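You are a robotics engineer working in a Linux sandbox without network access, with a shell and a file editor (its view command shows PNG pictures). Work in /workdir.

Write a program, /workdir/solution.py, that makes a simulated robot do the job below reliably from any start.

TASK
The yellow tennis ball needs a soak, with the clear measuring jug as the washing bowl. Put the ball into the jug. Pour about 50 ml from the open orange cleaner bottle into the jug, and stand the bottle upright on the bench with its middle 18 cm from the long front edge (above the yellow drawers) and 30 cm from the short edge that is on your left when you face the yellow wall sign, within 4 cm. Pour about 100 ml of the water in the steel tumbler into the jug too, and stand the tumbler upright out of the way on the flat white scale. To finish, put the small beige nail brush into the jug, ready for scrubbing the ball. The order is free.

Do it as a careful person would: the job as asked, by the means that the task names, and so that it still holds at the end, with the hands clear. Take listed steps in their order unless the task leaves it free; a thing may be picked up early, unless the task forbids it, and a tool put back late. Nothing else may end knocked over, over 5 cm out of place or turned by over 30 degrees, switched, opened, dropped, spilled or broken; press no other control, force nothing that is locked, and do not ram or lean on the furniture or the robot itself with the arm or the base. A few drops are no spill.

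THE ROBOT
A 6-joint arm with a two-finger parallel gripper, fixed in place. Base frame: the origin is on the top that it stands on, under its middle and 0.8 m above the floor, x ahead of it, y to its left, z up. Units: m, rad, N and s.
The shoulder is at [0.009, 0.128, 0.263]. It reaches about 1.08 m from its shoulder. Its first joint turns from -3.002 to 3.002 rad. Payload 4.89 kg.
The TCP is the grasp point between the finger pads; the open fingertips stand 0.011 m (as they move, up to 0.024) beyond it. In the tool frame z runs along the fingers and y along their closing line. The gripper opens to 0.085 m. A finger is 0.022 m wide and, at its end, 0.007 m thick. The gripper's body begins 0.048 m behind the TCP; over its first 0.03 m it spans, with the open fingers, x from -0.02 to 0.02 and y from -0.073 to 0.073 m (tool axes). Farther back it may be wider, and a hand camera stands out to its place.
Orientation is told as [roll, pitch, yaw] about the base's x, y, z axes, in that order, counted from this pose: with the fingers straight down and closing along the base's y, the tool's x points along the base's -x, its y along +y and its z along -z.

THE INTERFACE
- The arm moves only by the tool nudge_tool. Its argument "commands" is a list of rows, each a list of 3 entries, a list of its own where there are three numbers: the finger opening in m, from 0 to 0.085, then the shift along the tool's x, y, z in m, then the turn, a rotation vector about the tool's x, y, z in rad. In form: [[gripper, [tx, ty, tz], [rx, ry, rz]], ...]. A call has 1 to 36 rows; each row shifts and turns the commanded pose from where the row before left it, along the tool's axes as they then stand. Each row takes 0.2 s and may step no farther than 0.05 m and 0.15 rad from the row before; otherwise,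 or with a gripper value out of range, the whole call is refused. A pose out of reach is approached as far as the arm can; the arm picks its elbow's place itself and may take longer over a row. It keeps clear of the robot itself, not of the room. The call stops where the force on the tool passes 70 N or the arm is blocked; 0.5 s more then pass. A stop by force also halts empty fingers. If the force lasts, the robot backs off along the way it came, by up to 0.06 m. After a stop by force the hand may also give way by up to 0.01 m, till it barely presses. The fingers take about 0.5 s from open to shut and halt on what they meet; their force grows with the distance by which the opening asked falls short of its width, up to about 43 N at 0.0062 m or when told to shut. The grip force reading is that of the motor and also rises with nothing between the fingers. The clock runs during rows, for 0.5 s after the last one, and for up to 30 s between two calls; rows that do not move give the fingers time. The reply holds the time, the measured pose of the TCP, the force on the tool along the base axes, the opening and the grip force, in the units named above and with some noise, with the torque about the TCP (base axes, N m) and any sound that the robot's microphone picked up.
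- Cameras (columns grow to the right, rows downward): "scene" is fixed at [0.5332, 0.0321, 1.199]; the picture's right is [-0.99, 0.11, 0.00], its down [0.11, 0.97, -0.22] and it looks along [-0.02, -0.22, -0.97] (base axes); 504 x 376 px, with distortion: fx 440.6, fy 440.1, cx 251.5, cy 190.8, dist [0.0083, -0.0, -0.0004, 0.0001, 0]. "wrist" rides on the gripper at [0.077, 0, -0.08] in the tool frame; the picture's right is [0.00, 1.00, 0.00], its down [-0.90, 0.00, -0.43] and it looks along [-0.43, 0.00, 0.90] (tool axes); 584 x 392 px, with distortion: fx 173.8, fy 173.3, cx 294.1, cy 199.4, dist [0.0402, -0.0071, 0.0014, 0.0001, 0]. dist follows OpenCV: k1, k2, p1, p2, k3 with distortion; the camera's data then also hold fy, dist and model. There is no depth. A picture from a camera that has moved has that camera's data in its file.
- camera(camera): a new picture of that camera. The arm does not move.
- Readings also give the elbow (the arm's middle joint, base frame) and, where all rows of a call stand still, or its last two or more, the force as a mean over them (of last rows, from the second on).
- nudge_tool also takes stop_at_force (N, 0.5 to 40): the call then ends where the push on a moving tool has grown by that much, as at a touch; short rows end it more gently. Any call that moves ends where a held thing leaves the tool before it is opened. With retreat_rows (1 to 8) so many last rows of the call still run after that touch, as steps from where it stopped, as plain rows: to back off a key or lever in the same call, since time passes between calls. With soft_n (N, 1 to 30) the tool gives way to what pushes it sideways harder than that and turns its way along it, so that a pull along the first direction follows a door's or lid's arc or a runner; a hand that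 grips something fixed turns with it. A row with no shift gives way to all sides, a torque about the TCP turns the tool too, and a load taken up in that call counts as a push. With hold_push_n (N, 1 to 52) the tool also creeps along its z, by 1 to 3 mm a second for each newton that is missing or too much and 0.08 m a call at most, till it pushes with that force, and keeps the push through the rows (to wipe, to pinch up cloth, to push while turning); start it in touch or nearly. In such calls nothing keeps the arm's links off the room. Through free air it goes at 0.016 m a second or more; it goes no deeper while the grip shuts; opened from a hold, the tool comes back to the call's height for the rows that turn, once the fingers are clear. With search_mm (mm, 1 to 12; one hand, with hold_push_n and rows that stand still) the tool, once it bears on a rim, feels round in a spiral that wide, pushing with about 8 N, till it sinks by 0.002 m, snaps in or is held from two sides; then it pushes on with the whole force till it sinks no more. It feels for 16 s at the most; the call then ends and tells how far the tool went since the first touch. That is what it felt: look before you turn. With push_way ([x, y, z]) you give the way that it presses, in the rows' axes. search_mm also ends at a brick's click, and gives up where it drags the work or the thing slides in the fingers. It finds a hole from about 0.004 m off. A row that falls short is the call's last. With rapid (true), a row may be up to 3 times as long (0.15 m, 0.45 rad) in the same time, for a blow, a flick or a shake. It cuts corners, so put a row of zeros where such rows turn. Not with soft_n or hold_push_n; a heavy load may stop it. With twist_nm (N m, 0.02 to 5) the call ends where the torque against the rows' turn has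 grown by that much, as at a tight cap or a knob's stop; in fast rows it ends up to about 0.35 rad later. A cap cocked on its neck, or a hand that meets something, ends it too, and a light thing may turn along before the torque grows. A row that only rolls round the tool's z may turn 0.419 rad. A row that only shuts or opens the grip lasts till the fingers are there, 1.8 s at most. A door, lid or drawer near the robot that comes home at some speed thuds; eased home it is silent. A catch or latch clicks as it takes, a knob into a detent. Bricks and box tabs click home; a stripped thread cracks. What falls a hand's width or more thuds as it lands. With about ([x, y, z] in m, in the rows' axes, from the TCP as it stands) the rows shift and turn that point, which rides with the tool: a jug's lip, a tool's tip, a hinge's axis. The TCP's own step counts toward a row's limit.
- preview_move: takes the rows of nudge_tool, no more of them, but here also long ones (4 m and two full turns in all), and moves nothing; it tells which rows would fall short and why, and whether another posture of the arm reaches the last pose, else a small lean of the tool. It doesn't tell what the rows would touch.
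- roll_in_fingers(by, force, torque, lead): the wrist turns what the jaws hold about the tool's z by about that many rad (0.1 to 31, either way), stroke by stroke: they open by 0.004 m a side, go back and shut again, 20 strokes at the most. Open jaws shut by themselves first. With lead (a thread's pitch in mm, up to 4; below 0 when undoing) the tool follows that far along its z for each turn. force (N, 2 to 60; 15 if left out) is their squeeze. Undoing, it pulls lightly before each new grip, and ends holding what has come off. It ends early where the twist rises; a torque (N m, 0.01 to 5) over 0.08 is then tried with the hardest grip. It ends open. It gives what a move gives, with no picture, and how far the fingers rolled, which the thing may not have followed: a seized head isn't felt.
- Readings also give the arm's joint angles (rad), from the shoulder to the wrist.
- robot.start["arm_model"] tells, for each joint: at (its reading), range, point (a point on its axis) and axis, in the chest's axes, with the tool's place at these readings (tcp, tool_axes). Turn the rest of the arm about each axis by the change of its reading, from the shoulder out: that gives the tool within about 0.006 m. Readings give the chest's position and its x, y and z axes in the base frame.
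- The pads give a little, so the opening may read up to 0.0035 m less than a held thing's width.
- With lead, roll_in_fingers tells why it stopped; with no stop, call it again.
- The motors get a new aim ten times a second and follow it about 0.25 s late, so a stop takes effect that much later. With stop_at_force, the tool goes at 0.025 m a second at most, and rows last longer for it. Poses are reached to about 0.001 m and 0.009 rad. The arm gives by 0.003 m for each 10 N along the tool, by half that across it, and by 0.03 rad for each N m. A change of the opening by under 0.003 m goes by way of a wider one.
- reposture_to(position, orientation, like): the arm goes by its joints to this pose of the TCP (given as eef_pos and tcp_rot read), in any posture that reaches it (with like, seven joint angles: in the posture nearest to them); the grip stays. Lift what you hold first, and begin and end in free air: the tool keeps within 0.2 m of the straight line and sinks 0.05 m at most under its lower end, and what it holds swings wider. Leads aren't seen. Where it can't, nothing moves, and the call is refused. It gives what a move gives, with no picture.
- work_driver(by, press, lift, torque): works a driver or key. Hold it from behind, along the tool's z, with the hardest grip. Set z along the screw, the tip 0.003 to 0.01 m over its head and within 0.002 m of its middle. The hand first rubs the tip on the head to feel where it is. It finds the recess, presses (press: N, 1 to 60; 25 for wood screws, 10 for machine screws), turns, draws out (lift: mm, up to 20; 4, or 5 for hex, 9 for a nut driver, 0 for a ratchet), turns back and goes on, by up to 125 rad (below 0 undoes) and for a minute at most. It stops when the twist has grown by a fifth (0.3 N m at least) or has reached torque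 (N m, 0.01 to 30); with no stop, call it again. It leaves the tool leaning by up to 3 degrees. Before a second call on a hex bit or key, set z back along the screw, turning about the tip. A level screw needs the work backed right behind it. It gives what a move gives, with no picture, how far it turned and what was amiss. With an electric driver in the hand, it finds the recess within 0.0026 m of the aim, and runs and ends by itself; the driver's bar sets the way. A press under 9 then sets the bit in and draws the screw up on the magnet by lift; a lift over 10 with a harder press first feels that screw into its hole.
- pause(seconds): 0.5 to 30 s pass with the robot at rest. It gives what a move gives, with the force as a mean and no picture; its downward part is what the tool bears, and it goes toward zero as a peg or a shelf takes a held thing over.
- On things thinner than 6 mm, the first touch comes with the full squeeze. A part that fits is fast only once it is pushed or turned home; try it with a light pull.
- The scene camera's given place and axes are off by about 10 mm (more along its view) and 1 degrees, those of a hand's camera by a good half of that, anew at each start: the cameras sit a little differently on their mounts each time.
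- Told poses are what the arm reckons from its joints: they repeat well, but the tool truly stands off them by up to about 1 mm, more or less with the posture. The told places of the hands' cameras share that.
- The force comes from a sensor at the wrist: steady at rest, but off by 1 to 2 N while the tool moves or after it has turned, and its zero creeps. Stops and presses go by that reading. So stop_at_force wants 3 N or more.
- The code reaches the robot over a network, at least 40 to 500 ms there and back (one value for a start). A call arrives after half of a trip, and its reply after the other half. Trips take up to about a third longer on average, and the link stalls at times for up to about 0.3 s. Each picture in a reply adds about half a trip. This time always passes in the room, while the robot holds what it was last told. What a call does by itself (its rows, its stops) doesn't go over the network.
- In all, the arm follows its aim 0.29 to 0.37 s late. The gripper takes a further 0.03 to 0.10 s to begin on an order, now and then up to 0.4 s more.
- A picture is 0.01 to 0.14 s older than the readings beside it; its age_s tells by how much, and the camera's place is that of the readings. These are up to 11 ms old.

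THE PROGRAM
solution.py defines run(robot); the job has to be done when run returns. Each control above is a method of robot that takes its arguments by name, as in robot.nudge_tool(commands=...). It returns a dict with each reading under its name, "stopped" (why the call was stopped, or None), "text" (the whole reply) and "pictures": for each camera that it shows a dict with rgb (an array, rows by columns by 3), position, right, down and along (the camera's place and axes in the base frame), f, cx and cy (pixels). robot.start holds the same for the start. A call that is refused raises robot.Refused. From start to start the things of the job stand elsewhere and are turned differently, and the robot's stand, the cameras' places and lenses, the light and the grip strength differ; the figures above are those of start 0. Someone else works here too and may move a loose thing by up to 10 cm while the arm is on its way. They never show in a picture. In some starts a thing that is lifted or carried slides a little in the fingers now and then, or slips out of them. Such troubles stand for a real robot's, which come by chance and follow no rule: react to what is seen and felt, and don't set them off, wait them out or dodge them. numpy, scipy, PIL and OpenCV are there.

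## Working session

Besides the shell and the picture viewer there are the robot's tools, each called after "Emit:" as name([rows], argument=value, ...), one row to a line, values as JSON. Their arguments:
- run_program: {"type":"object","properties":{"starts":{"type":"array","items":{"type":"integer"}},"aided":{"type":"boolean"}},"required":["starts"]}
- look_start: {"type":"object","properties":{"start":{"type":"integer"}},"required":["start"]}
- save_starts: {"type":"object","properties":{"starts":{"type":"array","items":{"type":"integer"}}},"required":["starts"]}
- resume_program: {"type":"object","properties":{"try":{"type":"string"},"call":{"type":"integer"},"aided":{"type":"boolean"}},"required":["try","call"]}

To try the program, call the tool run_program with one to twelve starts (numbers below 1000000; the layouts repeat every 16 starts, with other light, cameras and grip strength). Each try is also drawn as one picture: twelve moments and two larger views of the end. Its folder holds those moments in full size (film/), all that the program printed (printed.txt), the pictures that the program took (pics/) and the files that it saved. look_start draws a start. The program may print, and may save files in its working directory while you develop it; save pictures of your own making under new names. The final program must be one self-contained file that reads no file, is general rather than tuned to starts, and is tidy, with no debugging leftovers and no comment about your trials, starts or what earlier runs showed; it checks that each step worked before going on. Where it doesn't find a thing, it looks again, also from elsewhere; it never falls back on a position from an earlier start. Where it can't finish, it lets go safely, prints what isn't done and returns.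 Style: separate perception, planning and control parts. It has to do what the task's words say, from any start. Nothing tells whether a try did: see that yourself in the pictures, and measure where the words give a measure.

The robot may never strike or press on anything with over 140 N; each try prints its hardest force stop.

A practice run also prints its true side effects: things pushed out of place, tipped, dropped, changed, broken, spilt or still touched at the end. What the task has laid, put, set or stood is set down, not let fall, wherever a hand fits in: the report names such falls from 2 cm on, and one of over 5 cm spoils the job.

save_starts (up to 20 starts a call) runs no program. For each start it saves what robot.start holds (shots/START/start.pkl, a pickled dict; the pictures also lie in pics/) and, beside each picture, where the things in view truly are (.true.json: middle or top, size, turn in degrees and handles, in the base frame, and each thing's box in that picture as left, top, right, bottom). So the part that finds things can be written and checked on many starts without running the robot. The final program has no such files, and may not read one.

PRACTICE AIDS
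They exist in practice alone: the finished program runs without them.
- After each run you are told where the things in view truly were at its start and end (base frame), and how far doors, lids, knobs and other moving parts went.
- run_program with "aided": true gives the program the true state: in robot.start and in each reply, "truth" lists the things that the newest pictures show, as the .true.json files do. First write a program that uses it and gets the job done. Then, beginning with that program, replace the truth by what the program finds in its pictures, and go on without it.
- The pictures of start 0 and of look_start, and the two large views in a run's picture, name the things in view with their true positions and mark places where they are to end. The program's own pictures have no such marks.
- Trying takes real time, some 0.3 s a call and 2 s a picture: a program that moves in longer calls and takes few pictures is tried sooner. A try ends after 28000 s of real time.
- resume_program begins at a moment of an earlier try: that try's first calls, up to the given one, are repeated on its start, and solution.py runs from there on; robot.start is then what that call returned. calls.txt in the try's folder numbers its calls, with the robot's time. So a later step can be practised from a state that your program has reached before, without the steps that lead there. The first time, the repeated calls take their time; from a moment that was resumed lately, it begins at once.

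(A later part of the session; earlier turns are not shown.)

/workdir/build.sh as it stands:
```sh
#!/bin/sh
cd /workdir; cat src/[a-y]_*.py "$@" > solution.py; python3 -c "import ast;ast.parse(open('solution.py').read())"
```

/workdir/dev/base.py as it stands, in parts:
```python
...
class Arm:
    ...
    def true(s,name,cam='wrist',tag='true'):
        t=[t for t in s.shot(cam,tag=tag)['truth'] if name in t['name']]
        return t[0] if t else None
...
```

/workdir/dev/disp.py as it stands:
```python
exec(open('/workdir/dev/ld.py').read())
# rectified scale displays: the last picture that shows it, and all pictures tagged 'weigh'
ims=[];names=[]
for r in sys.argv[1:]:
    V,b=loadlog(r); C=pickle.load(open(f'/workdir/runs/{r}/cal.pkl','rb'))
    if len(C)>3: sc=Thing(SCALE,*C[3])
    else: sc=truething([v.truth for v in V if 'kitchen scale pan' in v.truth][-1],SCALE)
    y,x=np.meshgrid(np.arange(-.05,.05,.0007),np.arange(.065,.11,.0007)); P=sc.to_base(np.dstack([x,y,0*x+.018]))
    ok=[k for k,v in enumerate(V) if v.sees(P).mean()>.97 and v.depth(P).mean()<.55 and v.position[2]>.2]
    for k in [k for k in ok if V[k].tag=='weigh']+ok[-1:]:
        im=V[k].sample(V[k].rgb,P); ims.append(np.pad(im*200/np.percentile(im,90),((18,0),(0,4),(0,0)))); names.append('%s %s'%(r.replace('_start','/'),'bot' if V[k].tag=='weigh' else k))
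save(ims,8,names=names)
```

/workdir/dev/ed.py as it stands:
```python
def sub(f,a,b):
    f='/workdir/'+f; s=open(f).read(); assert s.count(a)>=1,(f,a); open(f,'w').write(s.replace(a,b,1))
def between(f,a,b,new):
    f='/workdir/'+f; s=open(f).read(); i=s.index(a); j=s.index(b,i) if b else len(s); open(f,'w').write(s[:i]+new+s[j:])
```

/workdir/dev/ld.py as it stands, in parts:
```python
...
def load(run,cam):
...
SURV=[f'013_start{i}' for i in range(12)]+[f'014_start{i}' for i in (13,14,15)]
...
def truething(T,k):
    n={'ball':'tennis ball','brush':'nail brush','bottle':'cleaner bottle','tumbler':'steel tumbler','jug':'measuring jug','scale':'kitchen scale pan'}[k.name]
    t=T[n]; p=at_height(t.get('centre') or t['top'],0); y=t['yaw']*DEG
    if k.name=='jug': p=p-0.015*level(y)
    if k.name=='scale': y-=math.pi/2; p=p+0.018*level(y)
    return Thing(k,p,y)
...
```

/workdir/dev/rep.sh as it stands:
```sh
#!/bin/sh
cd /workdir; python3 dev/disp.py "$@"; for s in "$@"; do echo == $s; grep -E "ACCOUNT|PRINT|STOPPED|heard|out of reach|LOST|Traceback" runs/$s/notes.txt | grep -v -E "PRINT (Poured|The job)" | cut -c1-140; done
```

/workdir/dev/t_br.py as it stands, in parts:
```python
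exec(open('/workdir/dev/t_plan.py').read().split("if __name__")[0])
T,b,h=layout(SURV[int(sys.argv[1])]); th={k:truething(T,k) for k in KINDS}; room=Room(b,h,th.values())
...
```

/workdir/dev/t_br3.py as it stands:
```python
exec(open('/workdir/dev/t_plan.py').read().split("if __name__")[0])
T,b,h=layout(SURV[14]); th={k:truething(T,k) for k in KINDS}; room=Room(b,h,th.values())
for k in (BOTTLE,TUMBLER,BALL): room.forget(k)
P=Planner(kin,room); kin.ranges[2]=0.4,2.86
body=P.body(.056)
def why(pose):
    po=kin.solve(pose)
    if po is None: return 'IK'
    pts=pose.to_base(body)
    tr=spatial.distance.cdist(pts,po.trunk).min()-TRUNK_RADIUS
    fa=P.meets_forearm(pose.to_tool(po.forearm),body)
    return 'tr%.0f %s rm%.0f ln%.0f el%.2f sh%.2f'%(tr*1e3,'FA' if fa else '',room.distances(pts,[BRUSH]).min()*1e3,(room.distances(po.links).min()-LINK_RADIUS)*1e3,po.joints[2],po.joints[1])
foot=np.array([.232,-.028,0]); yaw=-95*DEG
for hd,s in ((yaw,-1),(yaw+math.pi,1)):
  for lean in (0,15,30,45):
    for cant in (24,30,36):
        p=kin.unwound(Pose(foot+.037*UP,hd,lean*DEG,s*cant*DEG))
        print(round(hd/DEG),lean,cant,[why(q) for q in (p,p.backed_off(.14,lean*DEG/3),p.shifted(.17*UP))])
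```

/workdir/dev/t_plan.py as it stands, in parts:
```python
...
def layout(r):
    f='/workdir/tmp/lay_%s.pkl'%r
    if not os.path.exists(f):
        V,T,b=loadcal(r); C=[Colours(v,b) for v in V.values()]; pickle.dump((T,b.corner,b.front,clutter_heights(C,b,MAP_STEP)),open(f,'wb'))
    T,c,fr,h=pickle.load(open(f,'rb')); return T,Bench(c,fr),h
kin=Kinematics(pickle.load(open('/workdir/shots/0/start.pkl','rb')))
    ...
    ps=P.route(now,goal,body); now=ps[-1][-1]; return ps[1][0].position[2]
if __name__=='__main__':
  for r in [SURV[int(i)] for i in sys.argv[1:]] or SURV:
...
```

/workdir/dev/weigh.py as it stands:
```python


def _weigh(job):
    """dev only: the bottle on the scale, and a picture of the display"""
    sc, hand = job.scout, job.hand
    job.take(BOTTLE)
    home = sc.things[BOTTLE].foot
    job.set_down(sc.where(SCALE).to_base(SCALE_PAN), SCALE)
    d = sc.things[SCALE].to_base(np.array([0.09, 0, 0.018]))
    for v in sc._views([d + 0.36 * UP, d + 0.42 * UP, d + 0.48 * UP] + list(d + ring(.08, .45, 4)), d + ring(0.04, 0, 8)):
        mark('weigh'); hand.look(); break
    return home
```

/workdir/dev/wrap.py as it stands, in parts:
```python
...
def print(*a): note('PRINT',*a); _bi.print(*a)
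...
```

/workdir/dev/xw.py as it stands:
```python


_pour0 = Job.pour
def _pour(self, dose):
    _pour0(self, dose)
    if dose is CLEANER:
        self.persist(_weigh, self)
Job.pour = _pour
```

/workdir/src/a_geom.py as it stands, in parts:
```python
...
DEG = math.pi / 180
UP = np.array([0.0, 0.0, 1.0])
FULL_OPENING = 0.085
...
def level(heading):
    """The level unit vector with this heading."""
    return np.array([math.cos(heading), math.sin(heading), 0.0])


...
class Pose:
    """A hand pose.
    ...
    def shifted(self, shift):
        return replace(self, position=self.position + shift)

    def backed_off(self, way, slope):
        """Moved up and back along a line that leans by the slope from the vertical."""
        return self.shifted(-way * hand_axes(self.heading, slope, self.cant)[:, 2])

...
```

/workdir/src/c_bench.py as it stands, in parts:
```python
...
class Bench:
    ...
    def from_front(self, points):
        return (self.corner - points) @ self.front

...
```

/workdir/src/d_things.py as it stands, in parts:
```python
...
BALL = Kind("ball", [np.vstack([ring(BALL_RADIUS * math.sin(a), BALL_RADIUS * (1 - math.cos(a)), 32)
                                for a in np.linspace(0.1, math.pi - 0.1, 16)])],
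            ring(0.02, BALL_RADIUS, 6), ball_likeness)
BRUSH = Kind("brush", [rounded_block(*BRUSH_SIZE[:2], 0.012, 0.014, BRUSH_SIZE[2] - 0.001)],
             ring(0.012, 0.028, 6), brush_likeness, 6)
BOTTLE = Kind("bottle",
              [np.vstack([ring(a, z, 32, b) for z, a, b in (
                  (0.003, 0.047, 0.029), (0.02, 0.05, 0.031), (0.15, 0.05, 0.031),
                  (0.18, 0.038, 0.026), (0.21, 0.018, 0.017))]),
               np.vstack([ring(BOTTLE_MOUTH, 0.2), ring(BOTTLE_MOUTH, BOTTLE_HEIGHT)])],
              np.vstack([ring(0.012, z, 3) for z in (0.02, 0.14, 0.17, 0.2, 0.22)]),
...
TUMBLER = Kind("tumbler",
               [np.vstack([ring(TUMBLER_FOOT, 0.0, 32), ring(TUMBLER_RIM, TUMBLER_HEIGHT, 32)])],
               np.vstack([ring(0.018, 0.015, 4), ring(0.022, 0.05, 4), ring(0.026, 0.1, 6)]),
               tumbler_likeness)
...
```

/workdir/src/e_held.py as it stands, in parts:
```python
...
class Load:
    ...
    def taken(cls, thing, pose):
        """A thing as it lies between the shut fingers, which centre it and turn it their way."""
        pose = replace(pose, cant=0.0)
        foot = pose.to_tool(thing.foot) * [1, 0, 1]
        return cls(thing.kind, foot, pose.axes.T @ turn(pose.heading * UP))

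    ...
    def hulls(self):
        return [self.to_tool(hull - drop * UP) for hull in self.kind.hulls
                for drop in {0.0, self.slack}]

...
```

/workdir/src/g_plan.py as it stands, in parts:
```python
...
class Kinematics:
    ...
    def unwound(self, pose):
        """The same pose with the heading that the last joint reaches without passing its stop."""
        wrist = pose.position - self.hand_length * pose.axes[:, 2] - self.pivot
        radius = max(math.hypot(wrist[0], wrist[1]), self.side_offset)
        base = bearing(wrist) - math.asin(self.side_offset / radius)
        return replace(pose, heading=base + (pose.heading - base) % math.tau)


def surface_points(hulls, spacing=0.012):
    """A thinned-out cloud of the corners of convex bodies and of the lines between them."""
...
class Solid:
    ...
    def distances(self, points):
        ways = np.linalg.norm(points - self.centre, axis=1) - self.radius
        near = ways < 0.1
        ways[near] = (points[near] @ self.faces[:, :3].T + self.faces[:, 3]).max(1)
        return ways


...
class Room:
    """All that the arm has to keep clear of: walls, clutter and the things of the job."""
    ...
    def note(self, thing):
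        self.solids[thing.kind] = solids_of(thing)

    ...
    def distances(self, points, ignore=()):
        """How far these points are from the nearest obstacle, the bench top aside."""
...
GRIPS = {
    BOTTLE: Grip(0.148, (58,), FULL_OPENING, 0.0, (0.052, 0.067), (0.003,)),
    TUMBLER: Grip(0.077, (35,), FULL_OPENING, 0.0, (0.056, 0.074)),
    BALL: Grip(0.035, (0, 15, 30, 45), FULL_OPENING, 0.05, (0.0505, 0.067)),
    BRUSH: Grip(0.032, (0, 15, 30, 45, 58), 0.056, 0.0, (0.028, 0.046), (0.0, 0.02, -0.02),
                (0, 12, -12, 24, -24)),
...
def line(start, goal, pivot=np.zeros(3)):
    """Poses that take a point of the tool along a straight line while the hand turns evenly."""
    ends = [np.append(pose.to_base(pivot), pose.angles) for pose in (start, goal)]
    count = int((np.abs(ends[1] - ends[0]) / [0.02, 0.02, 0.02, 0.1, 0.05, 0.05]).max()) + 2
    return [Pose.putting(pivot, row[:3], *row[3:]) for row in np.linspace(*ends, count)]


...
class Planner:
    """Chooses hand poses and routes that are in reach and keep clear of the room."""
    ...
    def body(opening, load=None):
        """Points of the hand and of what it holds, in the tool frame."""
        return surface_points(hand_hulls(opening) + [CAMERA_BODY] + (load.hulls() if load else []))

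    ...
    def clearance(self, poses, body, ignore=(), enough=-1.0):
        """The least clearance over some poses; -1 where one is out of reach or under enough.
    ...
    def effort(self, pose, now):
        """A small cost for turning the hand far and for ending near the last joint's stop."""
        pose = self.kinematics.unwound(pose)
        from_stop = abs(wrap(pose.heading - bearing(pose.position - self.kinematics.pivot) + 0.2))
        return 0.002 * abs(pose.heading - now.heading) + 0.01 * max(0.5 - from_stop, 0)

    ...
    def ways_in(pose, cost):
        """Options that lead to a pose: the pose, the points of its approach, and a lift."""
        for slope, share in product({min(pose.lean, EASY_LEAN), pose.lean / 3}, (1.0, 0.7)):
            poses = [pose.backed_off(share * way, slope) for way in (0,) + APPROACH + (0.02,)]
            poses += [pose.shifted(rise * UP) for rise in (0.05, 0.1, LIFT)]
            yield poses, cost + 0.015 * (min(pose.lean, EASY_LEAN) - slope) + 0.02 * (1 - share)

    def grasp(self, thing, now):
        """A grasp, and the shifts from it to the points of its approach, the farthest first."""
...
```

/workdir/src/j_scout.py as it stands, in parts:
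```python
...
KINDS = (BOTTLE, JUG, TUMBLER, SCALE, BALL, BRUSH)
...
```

```bash
cd /workdir; python3 - <<'E'
s=open('dev/t_br3.py').read().split("foot=np.array")[0].replace("; kin.ranges[2]=0.4,2.86","")
s+='''
for foot,yaw in (((.2,0,0),90),((.23,0,0),105),((.2,-.05,0),75)):
 for hd in (yaw*DEG,yaw*DEG+math.pi):
  for lean in (30,45,58):
    for cant in (-24,24):
      for short in (.02,-.02):
        p=kin.unwound(Pose(np.array(foot)+.037*UP-short*level(hd),hd,lean*DEG,cant*DEG))
        if why(p)!='IK': print(foot,round(hd/DEG),lean,cant,short,[why(q) for q in (p,p.backed_off(.14,lean*DEG/3),p.shifted(.17*UP))])
'''
open('dev/t_br4.py','w').write(s)
E
python3 dev/t_br4.py; python3 - <<'E'
import json,glob
for i in range(16):
    f=glob.glob(f'/workdir/shots/{i}/pics/*scene.true.json')
    if not f: continue
    T=json.load(open(f[0])); T=T if isinstance(T,list) else T.get('things',T)
    print(i,[(t['name'][:6],[round(x,2) for x in t['centre'][:2]],t['yaw']) for t in T if t['name'] in('nail brush','tennis ball','cleaner bottle')])
E
```

```text
(0.2, 0, 0) 90 45 24 0.02 ['tr-10  rm13 ln-40 el2.69 sh0.37', 'tr29  rm48 ln53 el2.42 sh-0.00', 'tr-43  rm86 ln67 el2.51 sh-0.32']
(0.2, 0, 0) 90 58 24 0.02 ['tr-10  rm-9 ln-72 el2.61 sh0.51', 'tr24  rm23 ln21 el2.37 sh0.16', 'tr-53  rm71 ln48 el2.49 sh-0.16']
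(0.2, 0, 0) 90 58 24 -0.02 ['tr-22  rm16 ln-60 el2.70 sh0.52', 'tr3  rm44 ln27 el2.45 sh0.10', 'tr-80  rm87 ln40 el2.56 sh-0.26']
(0.2, 0, 0) 270 58 -24 0.02 ['tr-10  rm16 ln41 el2.65 sh0.58', 'tr53  rm73 ln125 el2.42 sh0.16', 'tr-11  rm87 ln85 el2.56 sh-0.17']
(0.23, 0, 0) 105 30 24 0.02 ['tr24  rm63 ln44 el2.65 sh0.28', 'tr67  rm101 ln93 el2.38 sh-0.04', 'tr9  rm87 ln123 el2.44 sh-0.31']
(0.23, 0, 0) 105 30 24 -0.02 ['tr13  rm53 ln43 el2.71 sh0.25', 'tr48  rm101 ln117 el2.43 sh-0.09', 'tr-18  rm87 ln114 el2.49 sh-0.39']
(0.23, 0, 0) 105 45 24 0.02 ['tr25  rm36 ln11 el2.55 sh0.40', 'tr70  rm87 ln64 el2.30 sh0.11', 'tr-8  rm88 ln110 el2.40 sh-0.16']
(0.23, 0, 0) 105 45 24 -0.02 ['tr14  rm52 ln34 el2.63 sh0.38', 'tr46  rm100 ln77 el2.37 sh0.05', 'tr-36  rm88 ln101 el2.46 sh-0.25']
(0.23, 0, 0) 105 58 -24 0.02 ['tr8  rm-10 ln-69 el2.62 sh0.51', 'tr-9  rm6 ln21 el2.49 sh0.06', 'tr-37  rm70 ln52 el2.51 sh-0.17']
(0.23, 0, 0) 105 58 24 0.02 ['tr24  rm11 ln-19 el2.47 sh0.53', 'tr65  rm62 ln40 el2.24 sh0.26', 'tr-21  rm87 ln81 el2.37 sh-0.02']
(0.23, 0, 0) 105 58 24 -0.02 ['tr13  rm41 ln-2 el2.56 sh0.52', 'tr41  rm87 ln52 el2.32 sh0.20', 'tr-49  rm90 ln85 el2.45 sh-0.10']
(0.23, 0, 0) 285 58 -24 0.02 ['tr1  rm26 ln33 el2.71 sh0.67', 'tr61  rm75 ln117 el2.48 sh0.14', 'tr0  rm90 ln80 el2.63 sh-0.22']
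(0.2, -0.05, 0) 75 45 24 0.02 ['tr-0  rm-21 ln-65 el2.65 sh0.37', 'tr40  rm14 ln52 el2.39 sh0.03', 'tr-35  rm57 ln57 el2.48 sh-0.27']
(0.2, -0.05, 0) 75 45 24 -0.02 ['tr-9  rm-5 ln-67 el2.72 sh0.36', 'tr15  rm20 ln45 el2.45 sh-0.03', 'tr-62  rm80 ln53 el2.53 sh-0.36']
(0.2, -0.05, 0) 75 58 24 0.02 ['tr-1  rm-26 ln-51 el2.57 sh0.52', 'tr35  rm-2 ln40 el2.33 sh0.19', 'tr-48  rm45 ln47 el2.46 sh-0.11']
(0.2, -0.05, 0) 75 58 24 -0.02 ['tr-12  rm-18 ln-68 el2.65 sh0.51', 'tr14  rm-3 ln22 el2.41 sh0.13', 'tr-69  rm65 ln48 el2.53 sh-0.21']
(0.2, -0.05, 0) 255 58 -24 0.02 ['tr-8  rm30 ln18 el2.67 sh0.60', 'tr57  rm94 ln128 el2.44 sh0.15', 'tr-9  rm89 ln88 el2.57 sh-0.19']
0 [('tennis', [0.65, 0.03], 97.0), ('cleane', [0.6, -0.08], 90.0), ('nail b', [0.51, -0.08], 105.0)]
1 [('tennis', [0.41, 0.5], 145.0), ('cleane', [0.47, 0.38], 102.0), ('nail b', [0.31, 0.45], 79.0)]
2 [('tennis', [0.58, 0.04], -76.0), ('cleane', [0.54, -0.07], 35.0), ('nail b', [0.42, -0.1], 20.0)]
3 [('tennis', [0.52, 0.03], -57.0), ('cleane', [0.61, -0.07], 12.0), ('nail b', [0.48, -0.1], 6.0)]
4 [('tennis', [0.59, 0.07], 47.0), ('cleane', [0.59, -0.07], 17.0), ('nail b', [0.27, 0.07], -52.0)]
5 [('tennis', [0.81, 0.1], -92.0), ('cleane', [0.58, -0.07], 118.0), ('nail b', [0.28, 0.05], 47.0)]
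6 [('tennis', [0.6, 0.07], -124.0), ('cleane', [0.59, -0.05], -149.0), ('nail b', [0.43, 0.11], -153.0)]
7 [('tennis', [0.62, 0.06], 105.0), ('cleane', [0.58, -0.08], -177.0), ('nail b', [0.47, -0.05], 125.0)]
8 [('tennis', [0.54, 0.1], -47.0), ('cleane', [0.55, -0.09], 106.0), ('nail b', [0.26, 0.05], -88.0)]
9 [('tennis', [0.53, 0.1], 157.0), ('cleane', [0.6, -0.08], 90.0), ('nail b', [0.51, -0.03], -143.0)]
10 [('tennis', [0.6, 0.07], -172.0), ('cleane', [0.55, -0.08], 90.0), ('nail b', [0.46, -0.1], -86.0)]
11 [('tennis', [0.78, 0.11], 16.0), ('cleane', [0.58, -0.08], 104.0), ('nail b', [0.6, 0.06], 174.0)]
12 [('tennis', [0.58, 0.08], 50.0), ('cleane', [0.6, -0.08], 90.0), ('nail b', [0.51, -0.05], -77.0)]
13 [('tennis', [0.6, 0.06], 138.0), ('cleane', [0.6, -0.08], 90.0), ('nail b', [0.43, 0.08], 47.0)]
14 [('tennis', [0.6, -0.19], -118.0), ('cleane', [0.55, -0.08], 90.0), ('nail b', [0.47, 0.04], -135.0)]
15 [('tennis', [0.52, 0.05], -21.0), ('cleane', [0.56, -0.08], -125.0), ('nail b', [0.24, -0.02], -114.0)]
```

```bash
cd /workdir; cat > dev/t_mc2.py <<'E'
exec(open('/workdir/dev/t_plan.py').read().split("if __name__")[0])
G0=GRIPS[BOTTLE]; LAY={}
def case(seed):
    rng=np.random.default_rng(seed); r=SURV[seed%len(SURV)]
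    if r not in LAY:
        T,b,h=layout(r); th={k:truething(T,k) for k in KINDS}; LAY[r]=th,b,Room(b,h,th.values())
    th,b,room=LAY[r]; mk=BOTTLE
    for _ in range(200):
        t=replace(th[mk],foot=th[mk].foot+rng.uniform(.04,.1)*level(rng.uniform(0,7)),yaw=th[mk].yaw+rng.uniform(-.5,.5))
        pts=surface_points(t.hulls())
        if room.distances(pts,[mk]).min()>.02 and b.from_front(pts).min()>.01: break
    room.note(t); P=Planner(kin,room); now=Pose(np.array([.3,0,.45]),math.pi,0.4)
    def tryit(**k):
        GRIPS[BOTTLE]=replace(G0,**k)
        try: g,ap=P.grasp(t,now); return '%.0f'%(1e3*P.clearance([g]+[g.shifted(x) for x in ap],P.body(.085),[BOTTLE]))
        except Failure: return 'F'
    a=tryit()
    if a=='F' or float(a)<5:
        print(seed,r[-2:],t.foot[:2].round(2),round(t.yaw/DEG),a,'| 64',tryit(leans=(64,)),'70',tryit(leans=(70,)),'52',tryit(leans=(52,)),'46',tryit(leans=(46,)),'cant',tryit(cants=(10,-10)),flush=True)
for seed in range(int(sys.argv[1]),int(sys.argv[2])): case(seed)
E
time python3 dev/t_mc2.py 0 300
```

```text
15 t0 [ 0.67 -0.12] 81 2 | 64 0 70 F 52 6 46 9 cant 12
20 t5 [ 0.53 -0.07] 96 -3 | 64 -7 70 F 52 42 46 35 cant -1
33 t3 [ 0.68 -0.12] -15 F | 64 F 70 F 52 F 46 F cant 26
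42 13 [ 0.51 -0.07] 111 -3 | 64 -7 70 F 52 42 46 35 cant 42
52 t7 [ 0.65 -0.08] -192 F | 64 F 70 F 52 11 46 14 cant 25
54 t9 [ 0.65 -0.02] 114 2 | 64 -2 70 -5 52 25 46 25 cant 25
60 t0 [ 0.65 -0.13] 96 F | 64 F 70 F 52 14 46 17 cant -5
78 t3 [ 0.65 -0.07] 2 F | 64 F 70 F 52 17 46 35 cant -2
82 t7 [ 0.68 -0.11] -193 F | 64 F 70 F 52 F 46 F cant 25
88 14 [ 0.52 -0.04] 73 -4 | 64 F 70 F 52 33 46 33 cant 36
90 t0 [ 0.65 -0.1 ] 65 -2 | 64 F 70 F 52 7 46 11 cant 1
95 t5 [ 0.66 -0.06] 102 1 | 64 0 70 1 52 9 46 8 cant 8
103 14 [ 0.55 -0.02] 72 0 | 64 F 70 F 52 34 46 34 cant 30
105 t0 [ 0.65 -0.13] 103 -1 | 64 -4 70 F 52 14 46 16 cant 17
119 15 [0.62 0.  ] -103 1 | 64 -2 70 -2 52 10 46 10 cant 10
120 t0 [ 0.65 -0.09] 69 -8 | 64 F 70 F 52 6 46 9 cant 3
128 t8 [ 0.6  -0.06] 111 2 | 64 -2 70 -2 52 15 46 15 cant 16
133 14 [ 0.55 -0.02] 77 3 | 64 F 70 F 52 41 46 35 cant 39
134 15 [ 0.53 -0.05] -110 F | 64 F 70 F 52 27 46 28 cant 35
138 t3 [ 0.66 -0.12] 15 3 | 64 F 70 F 52 21 46 34 cant 11
143 t8 [ 0.6  -0.06] 106 2 | 64 1 70 1 52 13 46 13 cant 12
150 t0 [ 0.64 -0.07] 106 2 | 64 -1 70 -4 52 19 46 17 cant 23
153 t3 [ 0.65 -0.09] 5 F | 64 F 70 F 52 13 46 35 cant F
165 t0 [ 0.64 -0.07] 104 0 | 64 -5 70 -4 52 14 46 17 cant 19
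184 t4 [ 0.66 -0.12] 2 F | 64 F 70 F 52 11 46 35 cant F
195 t0 [ 0.66 -0.11] 78 2 | 64 F 70 F 52 6 46 9 cant 12
202 t7 [ 0.65 -0.11] -193 F | 64 F 70 F 52 F 46 35 cant 24
209 15 [ 0.58 -0.05] -111 -4 | 64 F 70 F 52 13 46 18 cant 8
213 t3 [ 0.65 -0.15] -15 F | 64 F 70 F 52 13 46 28 cant -4
214 t4 [ 0.65 -0.12] 1 F | 64 F 70 F 52 15 46 35 cant F
224 15 [ 0.59 -0.11] -117 1 | 64 -4 70 -5 52 14 46 15 cant 9
228 t3 [ 0.66 -0.12] 18 4 | 64 F 70 F 52 20 46 31 cant 15
240 t0 [ 0.57 -0.04] 107 F | 64 F 70 F 52 42 46 35 cant -3
245 t5 [ 0.52 -0.08] 96 -4 | 64 -6 70 F 52 42 46 35 cant -3
247 t7 [ 0.67 -0.12] -197 F | 64 F 70 F 52 F 46 14 cant 25
250 10 [ 0.6  -0.07] 109 3 | 64 3 70 2 52 10 46 10 cant 12
252 13 [ 0.53 -0.08] 93 -3 | 64 -7 70 F 52 42 46 35 cant 41
255 t0 [ 0.57 -0.04] 104 F | 64 F 70 F 52 42 46 35 cant F
262 t7 [ 0.67 -0.09] -203 F | 64 F 70 F 52 F 46 8 cant F
265 10 [ 0.6  -0.05] 108 2 | 64 -1 70 -1 52 18 46 18 cant 18
270 t0 [ 0.66 -0.11] 89 2 | 64 F 70 F 52 6 46 7 cant 12
real	0m38.850s
user	0m54.970s
sys	0m0.712s
```

```bash
cd /workdir; python3 - <<'E'
exec(open('dev/ed.py').read())
between('src/g_plan.py','@dataclass(frozen=True)\nclass Grip:','def line(','''@dataclass(frozen=True)
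class Stance:
    """One way for the hand to stand to a thing that it takes. Angles are in degrees here."""
    lean: float
    cant: float = 0.0
    short: float = 0.0  # how far the grasp point stays short of the thing's axis
    cost: float = 0.0


def stances(leans, cants=(0,), shorts=(0.0,)):
    """All combinations, which cost the more the less plain they are."""
    return tuple(Stance(lean, cant, short, 2e-4 * lean + 7e-4 * abs(cant) + 0.3 * abs(short))
                 for lean, cant, short in product(leans, cants, shorts))


@dataclass(frozen=True)
class Grip:
    """How a kind of thing is taken."""
    height: float  # of the grasp point
    opening: float  # on the way in and out
    squeeze: float  # the opening that is asked while it is held
    widths: tuple  # the opening that is read while it is held
    stances: tuple


# The stances for the vessels are those that let the camera see into them.
GRIPS = {
    BOTTLE: Grip(0.148, FULL_OPENING, 0.0, (0.052, 0.067),
                 (Stance(58, short=0.003), Stance(52, short=0.01, cost=0.03))),
    TUMBLER: Grip(0.077, FULL_OPENING, 0.0, (0.056, 0.074), (Stance(35),)),
    BALL: Grip(0.035, FULL_OPENING, 0.05, (0.0505, 0.067), stances((0, 15, 30, 45))),
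    BRUSH: Grip(0.032, 0.056, 0.0, (0.028, 0.046),
                stances((0, 15, 30, 45, 58), (0, 12, -12, 24, -24), (0.0, 0.02, -0.02))),
}


''')
between('src/g_plan.py','        for heading, lean, cant, short in product(headings','        grasp, *approach','''        for heading, stance in product(headings, grip.stances):
            height = grip.height + 2e-4 * abs(stance.cant)
            place = thing.foot + height * UP - stance.short * level(heading)
            pose = self.kinematics.unwound(
                Pose(place, heading, stance.lean * DEG, stance.cant * DEG))
            options += self.ways_in(pose, stance.cost + self.effort(pose, now))
''')
E
awk 'length>100' src/*.py; grep -n "leans\|shorts\|cants" src/*.py; cat > dev/x52.py <<'E'


GRIPS[BOTTLE] = replace(GRIPS[BOTTLE], stances=GRIPS[BOTTLE].stances[1:])
E
./build.sh dev/weigh.py dev/xw.py dev/x52.py dev/wrap.py; grep -n "ball" runs/028_start17/notes.txt | head; grep -n -B3 -A6 "left the tool" runs/028_start17/notes.txt | cut -c1-200; grep -h -A1 "watch ball" runs/02[5-8]*/notes.txt | grep width
```

```text
src/a_geom.py:131:        """Moved up and back along a line that leans by the slope from the vertical."""
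src/g_plan.py:173:def stances(leans, cants=(0,), shorts=(0.0,)):
src/g_plan.py:176:                 for lean, cant, short in product(leans, cants, shorts))
src/g_plan.py:338:        leans = np.array([12, 25, 38] if load else [0, 12, 25, 38]) * DEG
src/g_plan.py:340:        for heading, lean in product(self.HEADINGS[::2], leans):
5: 37.6 c22 #11 found ball [410.6 503.3] 0 0.646 11
130:404.3 c209 #86 grasp ball [230.   0.   0.] [ 0.  0. 35.]
131:409.2 c211 #87 watch ball [ 0. -0.] 0 0.62
132:409.2 c211 #87 watch ball [-0.  -0.1] 0 0.62
133:411.8 c213 #88 watch ball [ 0. -0.] 0 0.629
134:411.8 c213 #88 watch ball [0.1 0.1] 0 0.63
135:414.3 c215 #89 watch ball [-0.  0.] 0 0.633
136:414.3 c215 #89 watch ball [-0.  0.] 0 0.632
137:417.2 c217 #90 watch ball [0.2 0.1] 0 0.623
138:417.2 c217 #90 watch ball [0.5 0.1] 0 0.622
138-417.2 c217 #90 watch ball [0.5 0.1] 0 0.622
139-421.6 c219 #90 width 0.0511 24.9
140-421.6 c219 #90 track lean 0.0 tilt 0.3 [ 0.  0. 35.] None 
141:425.1 c220 #90 STOPPED stopped in row 12: the held thing left the tool; the commanded pose is [410.3 504.4  56.8] [-1.2  0.8  0.9]
142:428.9 c222 #90 PRINT Trying again, since stopped in row 12: the held thing left the tool; the commanded pose is now the measured one.
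143-440.2 c226 #91 watch jug [-2.5  0.8] 0 0.234
144-440.2 c226 #91 watch jug [-1.5  3.5] 0 0.224
145-444.1 c228 #92 watch jug [-1.2 -0.4] 0 0.24
146-444.1 c228 #92 watch jug [-0.7 -0.5] 0 0.281
147-457.9 c236 #94 watch jug [0.4 0.9] 0 0.362
148-457.9 c236 #94 watch jug [-1.6  1. ] 0 0.37
406.0 c194 #78 width 0.0531 7.3
309.9 c158 #66 width 0.0532 6.6
415.3 c209 #84 width 0.0532 7.2
474.2 c238 #98 width 0.054 5.2
471.3 c217 #88 width 0.0528 7.5
418.9 c217 #88 width 0.0532 7
432.6 c217 #89 width 0.0532 7.4
421.6 c219 #90 width 0.0511 24.9
431.3 c200 #84 width 0.0532 7.2
500.8 c257 #106 width 0.0528 7.8
426.7 c218 #89 width 0.0536 6.7
355.1 c183 #77 width 0.0531 7.3
424.8 c218 #89 width 0.0532 6.9
460.6 c218 #89 width 0.0531 7.2
```

Emit:
run_program(starts=[33,35,38,42], aided=true)

```text
start 33: the program ran to its end; ended at 746 s after 372 calls; force stops 0; side effects: none; picture: runs/030_start33/film.png
truly, at the start (base frame, m): tennis ball middle [0.411, 0.503, 0.033], turned 145.0 degrees; measuring jug middle [0.569, 0.519, 0.073], turned 135.0 degrees; cleaner bottle middle [0.467, 0.375, 0.124], turned 102.0 degrees; cleaning bench top top [0.58, 0.24, 0.0], turned 135.0 degrees; steel tumbler middle [0.226, 0.237, 0.053], turned -175.0 degrees; kitchen scale pan top [0.649, -0.083, 0.018], turned -135.0 degrees; nail brush middle [0.313, 0.445, 0.017], turned 79.0 degrees
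truly, at the end (base frame, m): tennis ball middle [0.579, 0.509, 0.037], turned 145.0 degrees; measuring jug middle [0.569, 0.519, 0.073], turned 135.0 degrees; cleaner bottle middle [0.722, 0.66, 0.124], turned 159.0 degrees; cleaning bench top top [0.58, 0.24, 0.0], turned 135.0 degrees; steel tumbler middle [0.647, -0.082, 0.071], turned 174.0 degrees; kitchen scale pan top [0.649, -0.083, 0.018], turned -135.0 degrees; nail brush middle [0.578, 0.505, 0.087], turned 81.0 degrees; kitchen scale tare button middle [0.537, -0.049, 0.019], slid to -0.0 (shut 0.0, open 0.002); kitchen scale middle [0.636, -0.071, 0.009], turned -135.0 degrees; short two and a half kilo dumbbell middle [0.382, 0.014, 0.059], turned -135.0 degrees; dial middle [0.431, -0.318, 0.048], turned to 0.0 degrees (shut 0.0, open 355.0); spray bottle trigger middle [0.851, 0.167, 0.225], turned to -0.0 degrees (shut 0.0, open 20.0); short five kilo dumbbell middle [0.552, 0.184, 0.073], turned -135.0 degrees; kitchen timer middle [0.431, -0.318, 0.017], turned -135.0 degrees
truly, parts that move: kitchen scale tare button slides from 0 (shut) to 2 (open) mm: -0 at the start, -0 to -0 on the way, -0 at the end; bench wipes pack lid turns from 0 (shut) to 150 (open) degrees: -0 at the start, -0 to -0 on the way, -0 at the end; spray bottle trigger turns from 0 (shut) to 20 (open) degrees: -0 at the start, -0 to -0 on the way, -0 at the end; middle bench drawer slides from 0 (shut) to 360 (open) mm: 0 at the start, 0 to 0 on the way, 0 at the end; left bench drawer slides from 0 (shut) to 360 (open) mm: 0 at the start, 0 to 0 on the way, 0 at the end; dial turns from 0 (shut) to 355 (open) degrees: 0 at the start, 0 to 0 on the way, 0 at the end; right bench drawer slides from 0 (shut) to 360 (open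) mm: 0 at the start, 0 to 0 on the way, 0 at the end
Trying again, since the bottle has slid in the fingers.
Trying again, since the bottle has slid in the fingers.
Trying again, since the bottle does not show where it was.
Trying again, since the bottle has slid in the fingers.
Poured about 48 ml of cleaner.
Poured about 97 ml of water.
The job is done.

start 35: the program ran to its end; ended at 914 s after 430 calls; force stops 0; side effects: none; picture: runs/030_start35/film.png
truly, at the start (base frame, m): tennis ball middle [0.524, 0.03, 0.033], turned -57.0 degrees; measuring jug middle [0.768, -0.034, 0.073], turned -94.0 degrees; cleaner bottle middle [0.611, -0.071, 0.124], turned 12.0 degrees; cleaning bench top top [0.58, -0.24, 0.0], turned 90.0 degrees; steel tumbler middle [0.282, 0.054, 0.053], turned 116.0 degrees; kitchen scale pan top [0.4, -0.518, 0.018], turned -180.0 degrees; nail brush middle [0.477, -0.103, 0.017], turned 6.0 degrees
truly, at the end (base frame, m): tennis ball middle [0.782, -0.027, 0.037], turned -62.0 degrees; measuring jug middle [0.768, -0.034, 0.073], turned -94.0 degrees; cleaner bottle middle [0.98, -0.046, 0.124], turned 109.0 degrees; cleaning bench top top [0.58, -0.24, 0.0], turned 90.0 degrees; steel tumbler middle [0.401, -0.514, 0.071], turned 105.0 degrees; kitchen scale pan top [0.4, -0.518, 0.018], turned -180.0 degrees; nail brush middle [0.761, -0.01, 0.085], turned 52.0 degrees; kitchen scale tare button middle [0.345, -0.414, 0.019], slid to -0.0 (shut 0.0, open 0.002); kitchen scale middle [0.4, -0.5, 0.009], turned -180.0 degrees; short two and a half kilo dumbbell middle [0.28, -0.26, 0.059], turned -180.0 degrees; spray bottle trigger middle [0.72, -0.483, 0.225], turned to -0.0 degrees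 (shut 0.0, open 20.0); short five kilo dumbbell middle [0.52, -0.26, 0.073], turned 180.0 degrees; dial middle [0.08, -0.53, 0.048], turned to 0.0 degrees (shut 0.0, open 355.0)
truly, parts that move: kitchen scale tare button slides from 0 (shut) to 2 (open) mm: -0 at the start, -0 to -0 on the way, -0 at the end; bench wipes pack lid turns from 0 (shut) to 150 (open) degrees: -0 at the start, -0 to -0 on the way, -0 at the end; dial turns from 0 (shut) to 355 (open) degrees: 0 at the start, 0 to 0 on the way, 0 at the end; spray bottle trigger turns from 0 (shut) to 20 (open) degrees: -0 at the start, -0 to -0 on the way, -0 at the end; middle bench drawer slides from 0 (shut) to 360 (open) mm: 0 at the start, 0 to 0 on the way, 0 at the end; right bench drawer slides from 0 (shut) to 360 (open) mm: 0 at the start, 0 to 0 on the way, 0 at the end
Trying again, since the cleaner does not show in the bottle.
Trying again, since the bottle has slid in the fingers.
Trying again, since the bottle has slid in the fingers.
Poured about 53 ml of cleaner.
Poured about 99 ml of water.
Trying again, since the brush slipped out of the fingers.
The job is done.

start 38: the program ran to its end; ended at 780 s after 386 calls; force stops 0; side effects: none; picture: runs/030_start38/film.png
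truly, at the start (base frame, m): tennis ball middle [0.599, 0.073, 0.033], turned -124.0 degrees; measuring jug middle [0.77, -0.035, 0.073], turned 90.0 degrees; cleaner bottle middle [0.588, -0.053, 0.124], turned -149.0 degrees; cleaning bench top top [0.58, -0.24, 0.0], turned 90.0 degrees; steel tumbler middle [0.458, -0.071, 0.053], turned 80.0 degrees; kitchen scale pan top [0.4, -0.518, 0.018], turned -180.0 degrees; nail brush middle [0.433, 0.113, 0.017], turned -153.0 degrees
truly, at the end (base frame, m): tennis ball middle [0.772, -0.053, 0.037], turned -125.0 degrees; measuring jug middle [0.77, -0.035, 0.073], turned 90.0 degrees; cleaner bottle middle [0.978, -0.043, 0.124], turned -72.0 degrees; cleaning bench top top [0.58, -0.24, 0.0], turned 90.0 degrees; steel tumbler middle [0.401, -0.513, 0.071], turned 40.0 degrees; kitchen scale pan top [0.4, -0.518, 0.018], turned -180.0 degrees; nail brush middle [0.776, -0.062, 0.086], turned -151.0 degrees; kitchen scale tare button middle [0.345, -0.414, 0.019], slid to -0.0 (shut 0.0, open 0.002); kitchen scale middle [0.4, -0.5, 0.009], turned -180.0 degrees; short two and a half kilo dumbbell middle [0.28, -0.26, 0.059], turned -180.0 degrees; dial middle [0.08, -0.53, 0.048], turned to 0.0 degrees (shut 0.0, open 355.0); short five kilo dumbbell middle [0.52, -0.26, 0.073], turned -180.0 degrees; kitchen timer middle [0.08, -0.53, 0.017], turned -180.0 degrees
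truly, parts that move: kitchen scale tare button slides from 0 (shut) to 2 (open) mm: -0 at the start, -0 to -0 on the way, -0 at the end; bench wipes pack lid turns from 0 (shut) to 150 (open) degrees: -0 at the start, -0 to -0 on the way, -0 at the end; dial turns from 0 (shut) to 355 (open) degrees: 0 at the start, 0 to 0 on the way, 0 at the end; spray bottle trigger turns from 0 (shut) to 20 (open) degrees: -0 at the start, -0 to -0 on the way, -0 at the end; middle bench drawer slides from 0 (shut) to 360 (open) mm: 0 at the start, 0 to 0 on the way, 0 at the end; right bench drawer slides from 0 (shut) to 360 (open) mm: 0 at the start, 0 to 0 on the way, 0 at the end
Trying again, since the bottle has slid in the fingers.
Trying again, since the bottle has slid in the fingers.
Trying again, since the cleaner does not show in the bottle.
Poured about 46 ml of cleaner.
Poured about 98 ml of water.
The job is done.

start 42: the program ran to its end; ended at 742 s after 371 calls; force stops 0; side effects: none; picture: runs/030_start42/film.png
truly, at the start (base frame, m): tennis ball middle [0.601, 0.072, 0.033], turned -172.0 degrees; measuring jug middle [0.72, -0.035, 0.073], turned 90.0 degrees; cleaner bottle middle [0.55, -0.08, 0.124], turned 90.0 degrees; cleaning bench top top [0.53, -0.24, 0.0], turned 90.0 degrees; steel tumbler middle [0.344, 0.062, 0.053], turned 74.0 degrees; kitchen scale pan top [0.35, -0.518, 0.018], turned -180.0 degrees; nail brush middle [0.457, -0.098, 0.017], turned -86.0 degrees; short five kilo dumbbell middle [0.47, -0.26, 0.073], turned -180.0 degrees; spray bottle trigger middle [0.67, -0.483, 0.225], turned to -0.0 degrees (shut 0.0, open 20.0); drawn wet wipe middle [0.693, -0.226, 0.013], its own corners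 [[0.71, -0.233, 0.0], [0.684, -0.197, 0.001], [0.708, -0.276, 0.002], [0.747, -0.239, 0.0]], 19% lying open
truly, at the end (base frame, m): tennis ball middle [0.72, -0.066, 0.037], turned -173.0 degrees; measuring jug middle [0.72, -0.035, 0.073], turned 90.0 degrees; cleaner bottle middle [0.929, -0.043, 0.124], turned 97.0 degrees; cleaning bench top top [0.53, -0.24, 0.0], turned 90.0 degrees; steel tumbler middle [0.349, -0.514, 0.071], turned 54.0 degrees; kitchen scale pan top [0.35, -0.518, 0.018], turned -180.0 degrees; nail brush middle [0.72, -0.036, 0.088], turned -87.0 degrees; spray bottle trigger middle [0.67, -0.483, 0.225], turned to -0.0 degrees (shut 0.0, open 20.0); kitchen scale tare button middle [0.295, -0.414, 0.019], slid to -0.0 (shut 0.0, open 0.002); short five kilo dumbbell middle [0.47, -0.26, 0.073], turned -180.0 degrees; kitchen scale middle [0.35, -0.5, 0.009], turned -180.0 degrees; short two and a half kilo dumbbell middle [0.23, -0.26, 0.059], turned -180.0 degrees; surface spray bottle middle [0.67, -0.52, 0.135], turned -90.0 degrees
truly, parts that move: spray bottle trigger turns from 0 (shut) to 20 (open) degrees: -0 at the start, -0 to -0 on the way, -0 at the end; kitchen scale tare button slides from 0 (shut) to 2 (open) mm: -0 at the start, -0 to -0 on the way, -0 at the end; middle bench drawer slides from 0 (shut) to 360 (open) mm: 0 at the start, 0 to 0 on the way, 0 at the end; dial turns from 0 (shut) to 355 (open) degrees: 0 at the start, 0 to 0 on the way, 0 at the end; left bench drawer slides from 0 (shut) to 360 (open) mm: 0 at the start, 0 to 0 on the way, 0 at the end; right bench drawer slides from 0 (shut) to 360 (open) mm: 0 at the start, 0 to 0 on the way, 0 at the end
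Trying again, since the bottle has slid in the fingers.
Trying again, since the bottle has slid in the fingers.
Trying again, since the bottle has slid in the fingers.
Poured about 45 ml of cleaner.
Poured about 94 ml of water.
The job is done.
```

```bash
cd /workdir; for s in 33 42; do echo == $s; grep -E "track|grasp bottle|width|PRINT|ACCOUNT" runs/030_start$s/notes.txt | head -48 | cut -c1-130; done; dev/rep.sh 030_start33 030_start35 030_start38 030_start42 | grep -v PRINT
```

```text
== 33
 41.9 c22 #10 grasp bottle [281.6  52.    0. ] [ -2.    9.8 148. ]
 66.9 c32 #14 width 0.0616 31
 66.9 c33 #15 track lean 52.0 tilt 0.1 [-11.2   0.8 146.3] None 
 74.3 c36 #16 track lean 51.4 tilt 0.6 [-11.1   0.7 162.8] None 
 74.3 c36 #16 PRINT Trying again, since the bottle has slid in the fingers.
 81.2 c39 #17 track lean 51.9 tilt 0.6 [-11.2   0.3 167.6] None 
 84.3 c41 #18 track lean 51.9 tilt 0.3 [-11.2   0.3 167.6] None 
 86.6 c43 #19 track lean 51.9 tilt 0.5 [-11.2   0.3 167.6] None 
103.7 c49 #19 grasp bottle [330.  52.   0.] [ -8.7   5.  148. ]
118.4 c59 #23 width 0.0616 30.5
118.4 c60 #24 track lean 52.0 tilt 0.5 [-11.8   1.1 147.3] None 
125.8 c63 #25 track lean 50.6 tilt 1.3 [-11.7   0.9 157. ] None 
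130.5 c65 #26 track lean 50.6 tilt 0.1 [-11.7   0.9 157. ] None 
138.7 c68 #27 track lean 29.6 tilt 29.2 [ -9.9   1.  159.7] None 
144.7 c69 #27 PRINT Trying again, since the bottle has slid in the fingers.
153.9 c74 #28 track lean 29.6 tilt 0.2 [ -9.9   1.  159.7] None 
157.9 c76 #29 track lean 29.6 tilt 0.3 [ -9.9   1.  159.7] None 
161.1 c78 #30 track lean 29.6 tilt 0.3 [ -9.9   1.  159.7] None 
179.1 c84 #30 grasp bottle [330.  52.   0.] [ -8.7   5.  148. ]
183.1 c87 #31 PRINT Trying again, since the bottle does not show where it was.
196.7 c98 #37 grasp bottle [329.9  52.    0. ] [ -8.7   5.  148. ]
213.2 c108 #41 width 0.0616 31.3
213.2 c109 #42 track lean 52.0 tilt 0.3 [-11.9   1.7 146.5] None 
220.7 c112 #43 track lean 52.0 tilt 0.1 [-11.9   1.7 146.5] None 
224.8 c114 #44 track lean 51.9 tilt 0.3 [-11.9   1.2 149.7] None 
233.0 c117 #45 track lean 33.2 tilt 31.6 [-10.2   0.6 153.1] None 
238.3 c118 #45 PRINT Trying again, since the bottle has slid in the fingers.
247.5 c123 #46 track lean 33.2 tilt 0.3 [-10.2   0.6 153.1] None 
250.4 c125 #47 track lean 33.2 tilt 0.4 [-10.2   0.6 153.1] None 
252.8 c127 #48 track lean 33.2 tilt 0.4 [-10.2   0.6 153.1] None 
267.9 c132 #48 grasp bottle [330.  52.   0.] [ -8.7   5.  148. ]
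283.1 c142 #52 width 0.0616 30.6
283.1 c143 #53 track lean 52.0 tilt 0.2 [-11.3   0.9 146.3] None 
290.5 c146 #54 track lean 52.0 tilt 0.2 [-11.3   0.9 146.4] None 
294.6 c148 #55 track lean 52.0 tilt 0.5 [-11.3   0.9 146.4] None 
302.9 c151 #56 track lean 36.3 tilt 34.4 [-10.    0.8 149.5] None 
307.0 c153 #57 track lean 36.3 tilt 55.8 [-10.    0.8 149.5] None 
309.3 c155 #58 track lean 36.3 tilt 62.3 [-10.    0.8 149.5] None 
312.3 c157 #59 track lean 36.3 tilt 75.9 [-10.    0.8 149.5] None 
314.6 c159 #60 track lean 36.3 tilt 82.0 [-10.    0.8 149.5] None 
316.4 c161 #61 track lean 36.3 tilt 83.9 [-10.    0.8 149.5] None 
318.2 c163 #62 track lean 36.3 tilt 86.1 [-10.    0.8 149.5] None 
318.2 c163 #62 ACCOUNT cleaner [] full 386 left 386
320.1 c165 #63 track lean 36.3 tilt 86.7 [-10.    0.8 149.5] None 
325.3 c168 #64 track lean 36.3 tilt 94.6 [-10.    0.8 149.5] None 
329.2 c170 #65 track lean 36.3 tilt 94.6 [-10.    0.8 149.5] None 
333.1 c172 #66 track lean 36.3 tilt 94.6 [-10.    0.8 149.5] None 
339.1 c174 #67 track lean 36.3 tilt 94.6 [-10.    0.8 149.5] None 
== 42
 42.5 c23 #11 grasp bottle [268.9  52.    0. ] [  0.2  10.  148. ]
 68.0 c33 #15 width 0.0616 34
 68.0 c34 #16 track lean 52.0 tilt 0.3 [-12.4   1.7 146.6] None 
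 75.4 c37 #17 track lean 52.0 tilt 0.1 [-12.4   1.7 146.7] None 
 79.0 c39 #18 track lean 52.0 tilt 0.2 [-12.4   1.7 146.6] None 
 87.2 c42 #19 track lean 37.3 tilt 35.1 [-11.1   1.1 149.4] None 
 92.4 c43 #19 PRINT Trying again, since the bottle has slid in the fingers.
101.6 c48 #20 track lean 37.4 tilt 0.5 [-11.1   1.1 149.4] None 
104.6 c50 #21 track lean 37.4 tilt 0.2 [-11.1   1.1 149.4] None 
107.0 c52 #22 track lean 37.4 tilt 0.3 [-11.1   1.1 149.4] None 
124.1 c58 #22 grasp bottle [290.  52.   0.] [ -3.4   9.4 148. ]
139.3 c68 #26 width 0.0616 33.8
139.3 c69 #27 track lean 52.0 tilt 0.1 [-11.6   0.9 146.5] None 
146.8 c72 #28 track lean 52.0 tilt 0.1 [-11.6   0.8 146.5] None 
150.4 c74 #29 track lean 52.0 tilt 0.3 [-11.6   0.8 146.4] None 
158.5 c77 #30 track lean 39.7 tilt 37.5 [-10.5   0.9 148.8] None 
163.9 c78 #30 PRINT Trying again, since the bottle has slid in the fingers.
173.1 c83 #31 track lean 39.5 tilt 0.1 [-10.5   1.  148.8] None 
176.1 c85 #32 track lean 39.5 tilt 0.2 [-10.5   1.  148.8] None 
178.5 c87 #33 track lean 39.5 tilt 0.4 [-10.5   1.  148.8] None 
195.9 c93 #33 grasp bottle [290.  52.   0.] [ -3.4   9.4 148. ]
210.9 c103 #37 width 0.0616 33.9
210.9 c104 #38 track lean 52.0 tilt 0.2 [-11.2   1.  147. ] None 
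218.3 c107 #39 track lean 52.0 tilt 0.1 [-11.2   1.  147. ] None 
221.6 c109 #40 track lean 52.0 tilt 0.3 [-11.2   1.  147. ] None 
229.8 c112 #41 track lean 39.4 tilt 37.1 [-10.1   0.9 149.2] None 
235.2 c113 #41 PRINT Trying again, since the bottle has slid in the fingers.
244.5 c118 #42 track lean 39.5 tilt 0.2 [-10.1   0.9 149.2] None 
247.5 c120 #43 track lean 39.5 tilt 0.2 [-10.1   0.9 149.2] None 
249.9 c122 #44 track lean 39.5 tilt 0.3 [-10.1   0.9 149.2] None 
267.3 c128 #44 grasp bottle [290.  52.   0.] [ -3.4   9.4 148. ]
283.2 c138 #48 width 0.0616 33.8
283.2 c139 #49 track lean 52.0 tilt 0.2 [-11.6   1.2 146.1] None 
291.4 c142 #50 track lean 52.0 tilt 0.3 [-11.6   1.2 146.1] None 
294.8 c144 #51 track lean 52.0 tilt 0.3 [-11.6   1.1 146.1] None 
302.9 c147 #52 track lean 51.0 tilt 49.1 [-11.5   1.  146.4] None 
305.4 c149 #53 track lean 38.7 tilt 43.6 [-10.4   0.8 148.8] None 
309.1 c151 #54 track lean 38.8 tilt 62.1 [-10.5   0.8 148.8] None 
312.1 c153 #55 track lean 38.8 tilt 76.1 [-10.5   0.8 148.8] None 
314.4 c155 #56 track lean 38.8 tilt 81.6 [-10.5   0.8 148.8] None 
316.3 c157 #57 track lean 38.8 tilt 84.3 [-10.5   0.8 148.8] None 
318.2 c159 #58 track lean 38.9 tilt 86.1 [-10.5   0.8 148.8] None 
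318.2 c159 #58 ACCOUNT cleaner [] full 386 left 386
320.0 c161 #59 track lean 38.9 tilt 86.5 [-10.5   0.8 148.8] None 
325.2 c164 #60 track lean 38.9 tilt 94.6 [-10.5   0.8 148.8] None 
328.1 c166 #61 track lean 38.9 tilt 94.6 [-10.5   0.8 148.8] None 
332.0 c168 #62 track lean 38.9 tilt 94.6 [-10.5   0.8 148.8] None 
336.8 c170 #63 track lean 38.9 tilt 94.6 [-10.5   0.8 148.8] None 
== 030_start33
 35.7 c21 #10 out of reach, approached as far as the arm can: row 10 (row 10: the arm would meet the robot's body; short by 0.009 m and 0.01
318.2 c163 #62 ACCOUNT cleaner [] full 386 left 386
366.6 c185 #72 ACCOUNT cleaner [] tilt 94.58 left 348 surplus 0 poured 38.4
410.8 c207 #82 ACCOUNT cleaner [] tilt 94.97 left 338 surplus 0 poured 48.3
543.0 c271 #105 out of reach, approached as far as the arm can: row 15 (row 15: the arm would meet the robot's body; short by 0.004 m and 0.
559.8 c281 #110 ACCOUNT water [156.6 155.1] full 155 left 155
593.4 c297 #117 ACCOUNT water [72.1 53.7] tilt 70.04 left 58.5 surplus 0 poured 96.5
== 030_start35
367.8 c171 #64 ACCOUNT cleaner [] full 386 left 386
415.9 c193 #74 ACCOUNT cleaner [] tilt 94.62 left 347 surplus 0 poured 39.5
464.5 c215 #84 ACCOUNT cleaner [] tilt 95.16 left 333 surplus 0 poured 53.1
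630.3 c292 #112 ACCOUNT water [161.3 157.4 158.8] full 157 left 157
663.1 c308 #119 ACCOUNT water [78.6 77.4 78.6] tilt 66.83 left 78 surplus 1.98 poured 79.4
696.3 c324 #126 ACCOUNT water [57.9 53.4 58.4] tilt 69.97 left 58.1 surplus -0.737 poured 99.3
820.8 c381 #145 STOPPED stopped in row 10: the held thing left the tool; the commanded pose is [653.7 -67.  233.3] [-0.1  1.4  0.5]
820.8 c381 #145 heard: thud
== 030_start38
349.5 c174 #65 ACCOUNT cleaner [] full 386 left 386
393.7 c196 #75 ACCOUNT cleaner [] tilt 94.54 left 348 surplus 0 poured 37.6
438.6 c218 #85 ACCOUNT cleaner [] tilt 94.90 left 340 surplus 0 poured 46.4
592.9 c295 #113 ACCOUNT water [157.3] full 155 left 155
624.8 c311 #120 ACCOUNT water [59.7 55.5 58.5] tilt 70.57 left 57.1 surplus 1.38 poured 97.9
== 030_start42
318.2 c159 #58 ACCOUNT cleaner [] full 386 left 386
362.4 c181 #68 ACCOUNT cleaner [] tilt 94.58 left 348 surplus 0 poured 38.4
407.1 c203 #78 ACCOUNT cleaner [] tilt 94.85 left 341 surplus 0 poured 45.3
563.6 c280 #106 ACCOUNT water [158.2 157.2 157.1] full 157 left 157
595.4 c296 #113 ACCOUNT water [69.  84.2 58. ] tilt 70.83 left 63.5 surplus 9.12 poured 93.6
```

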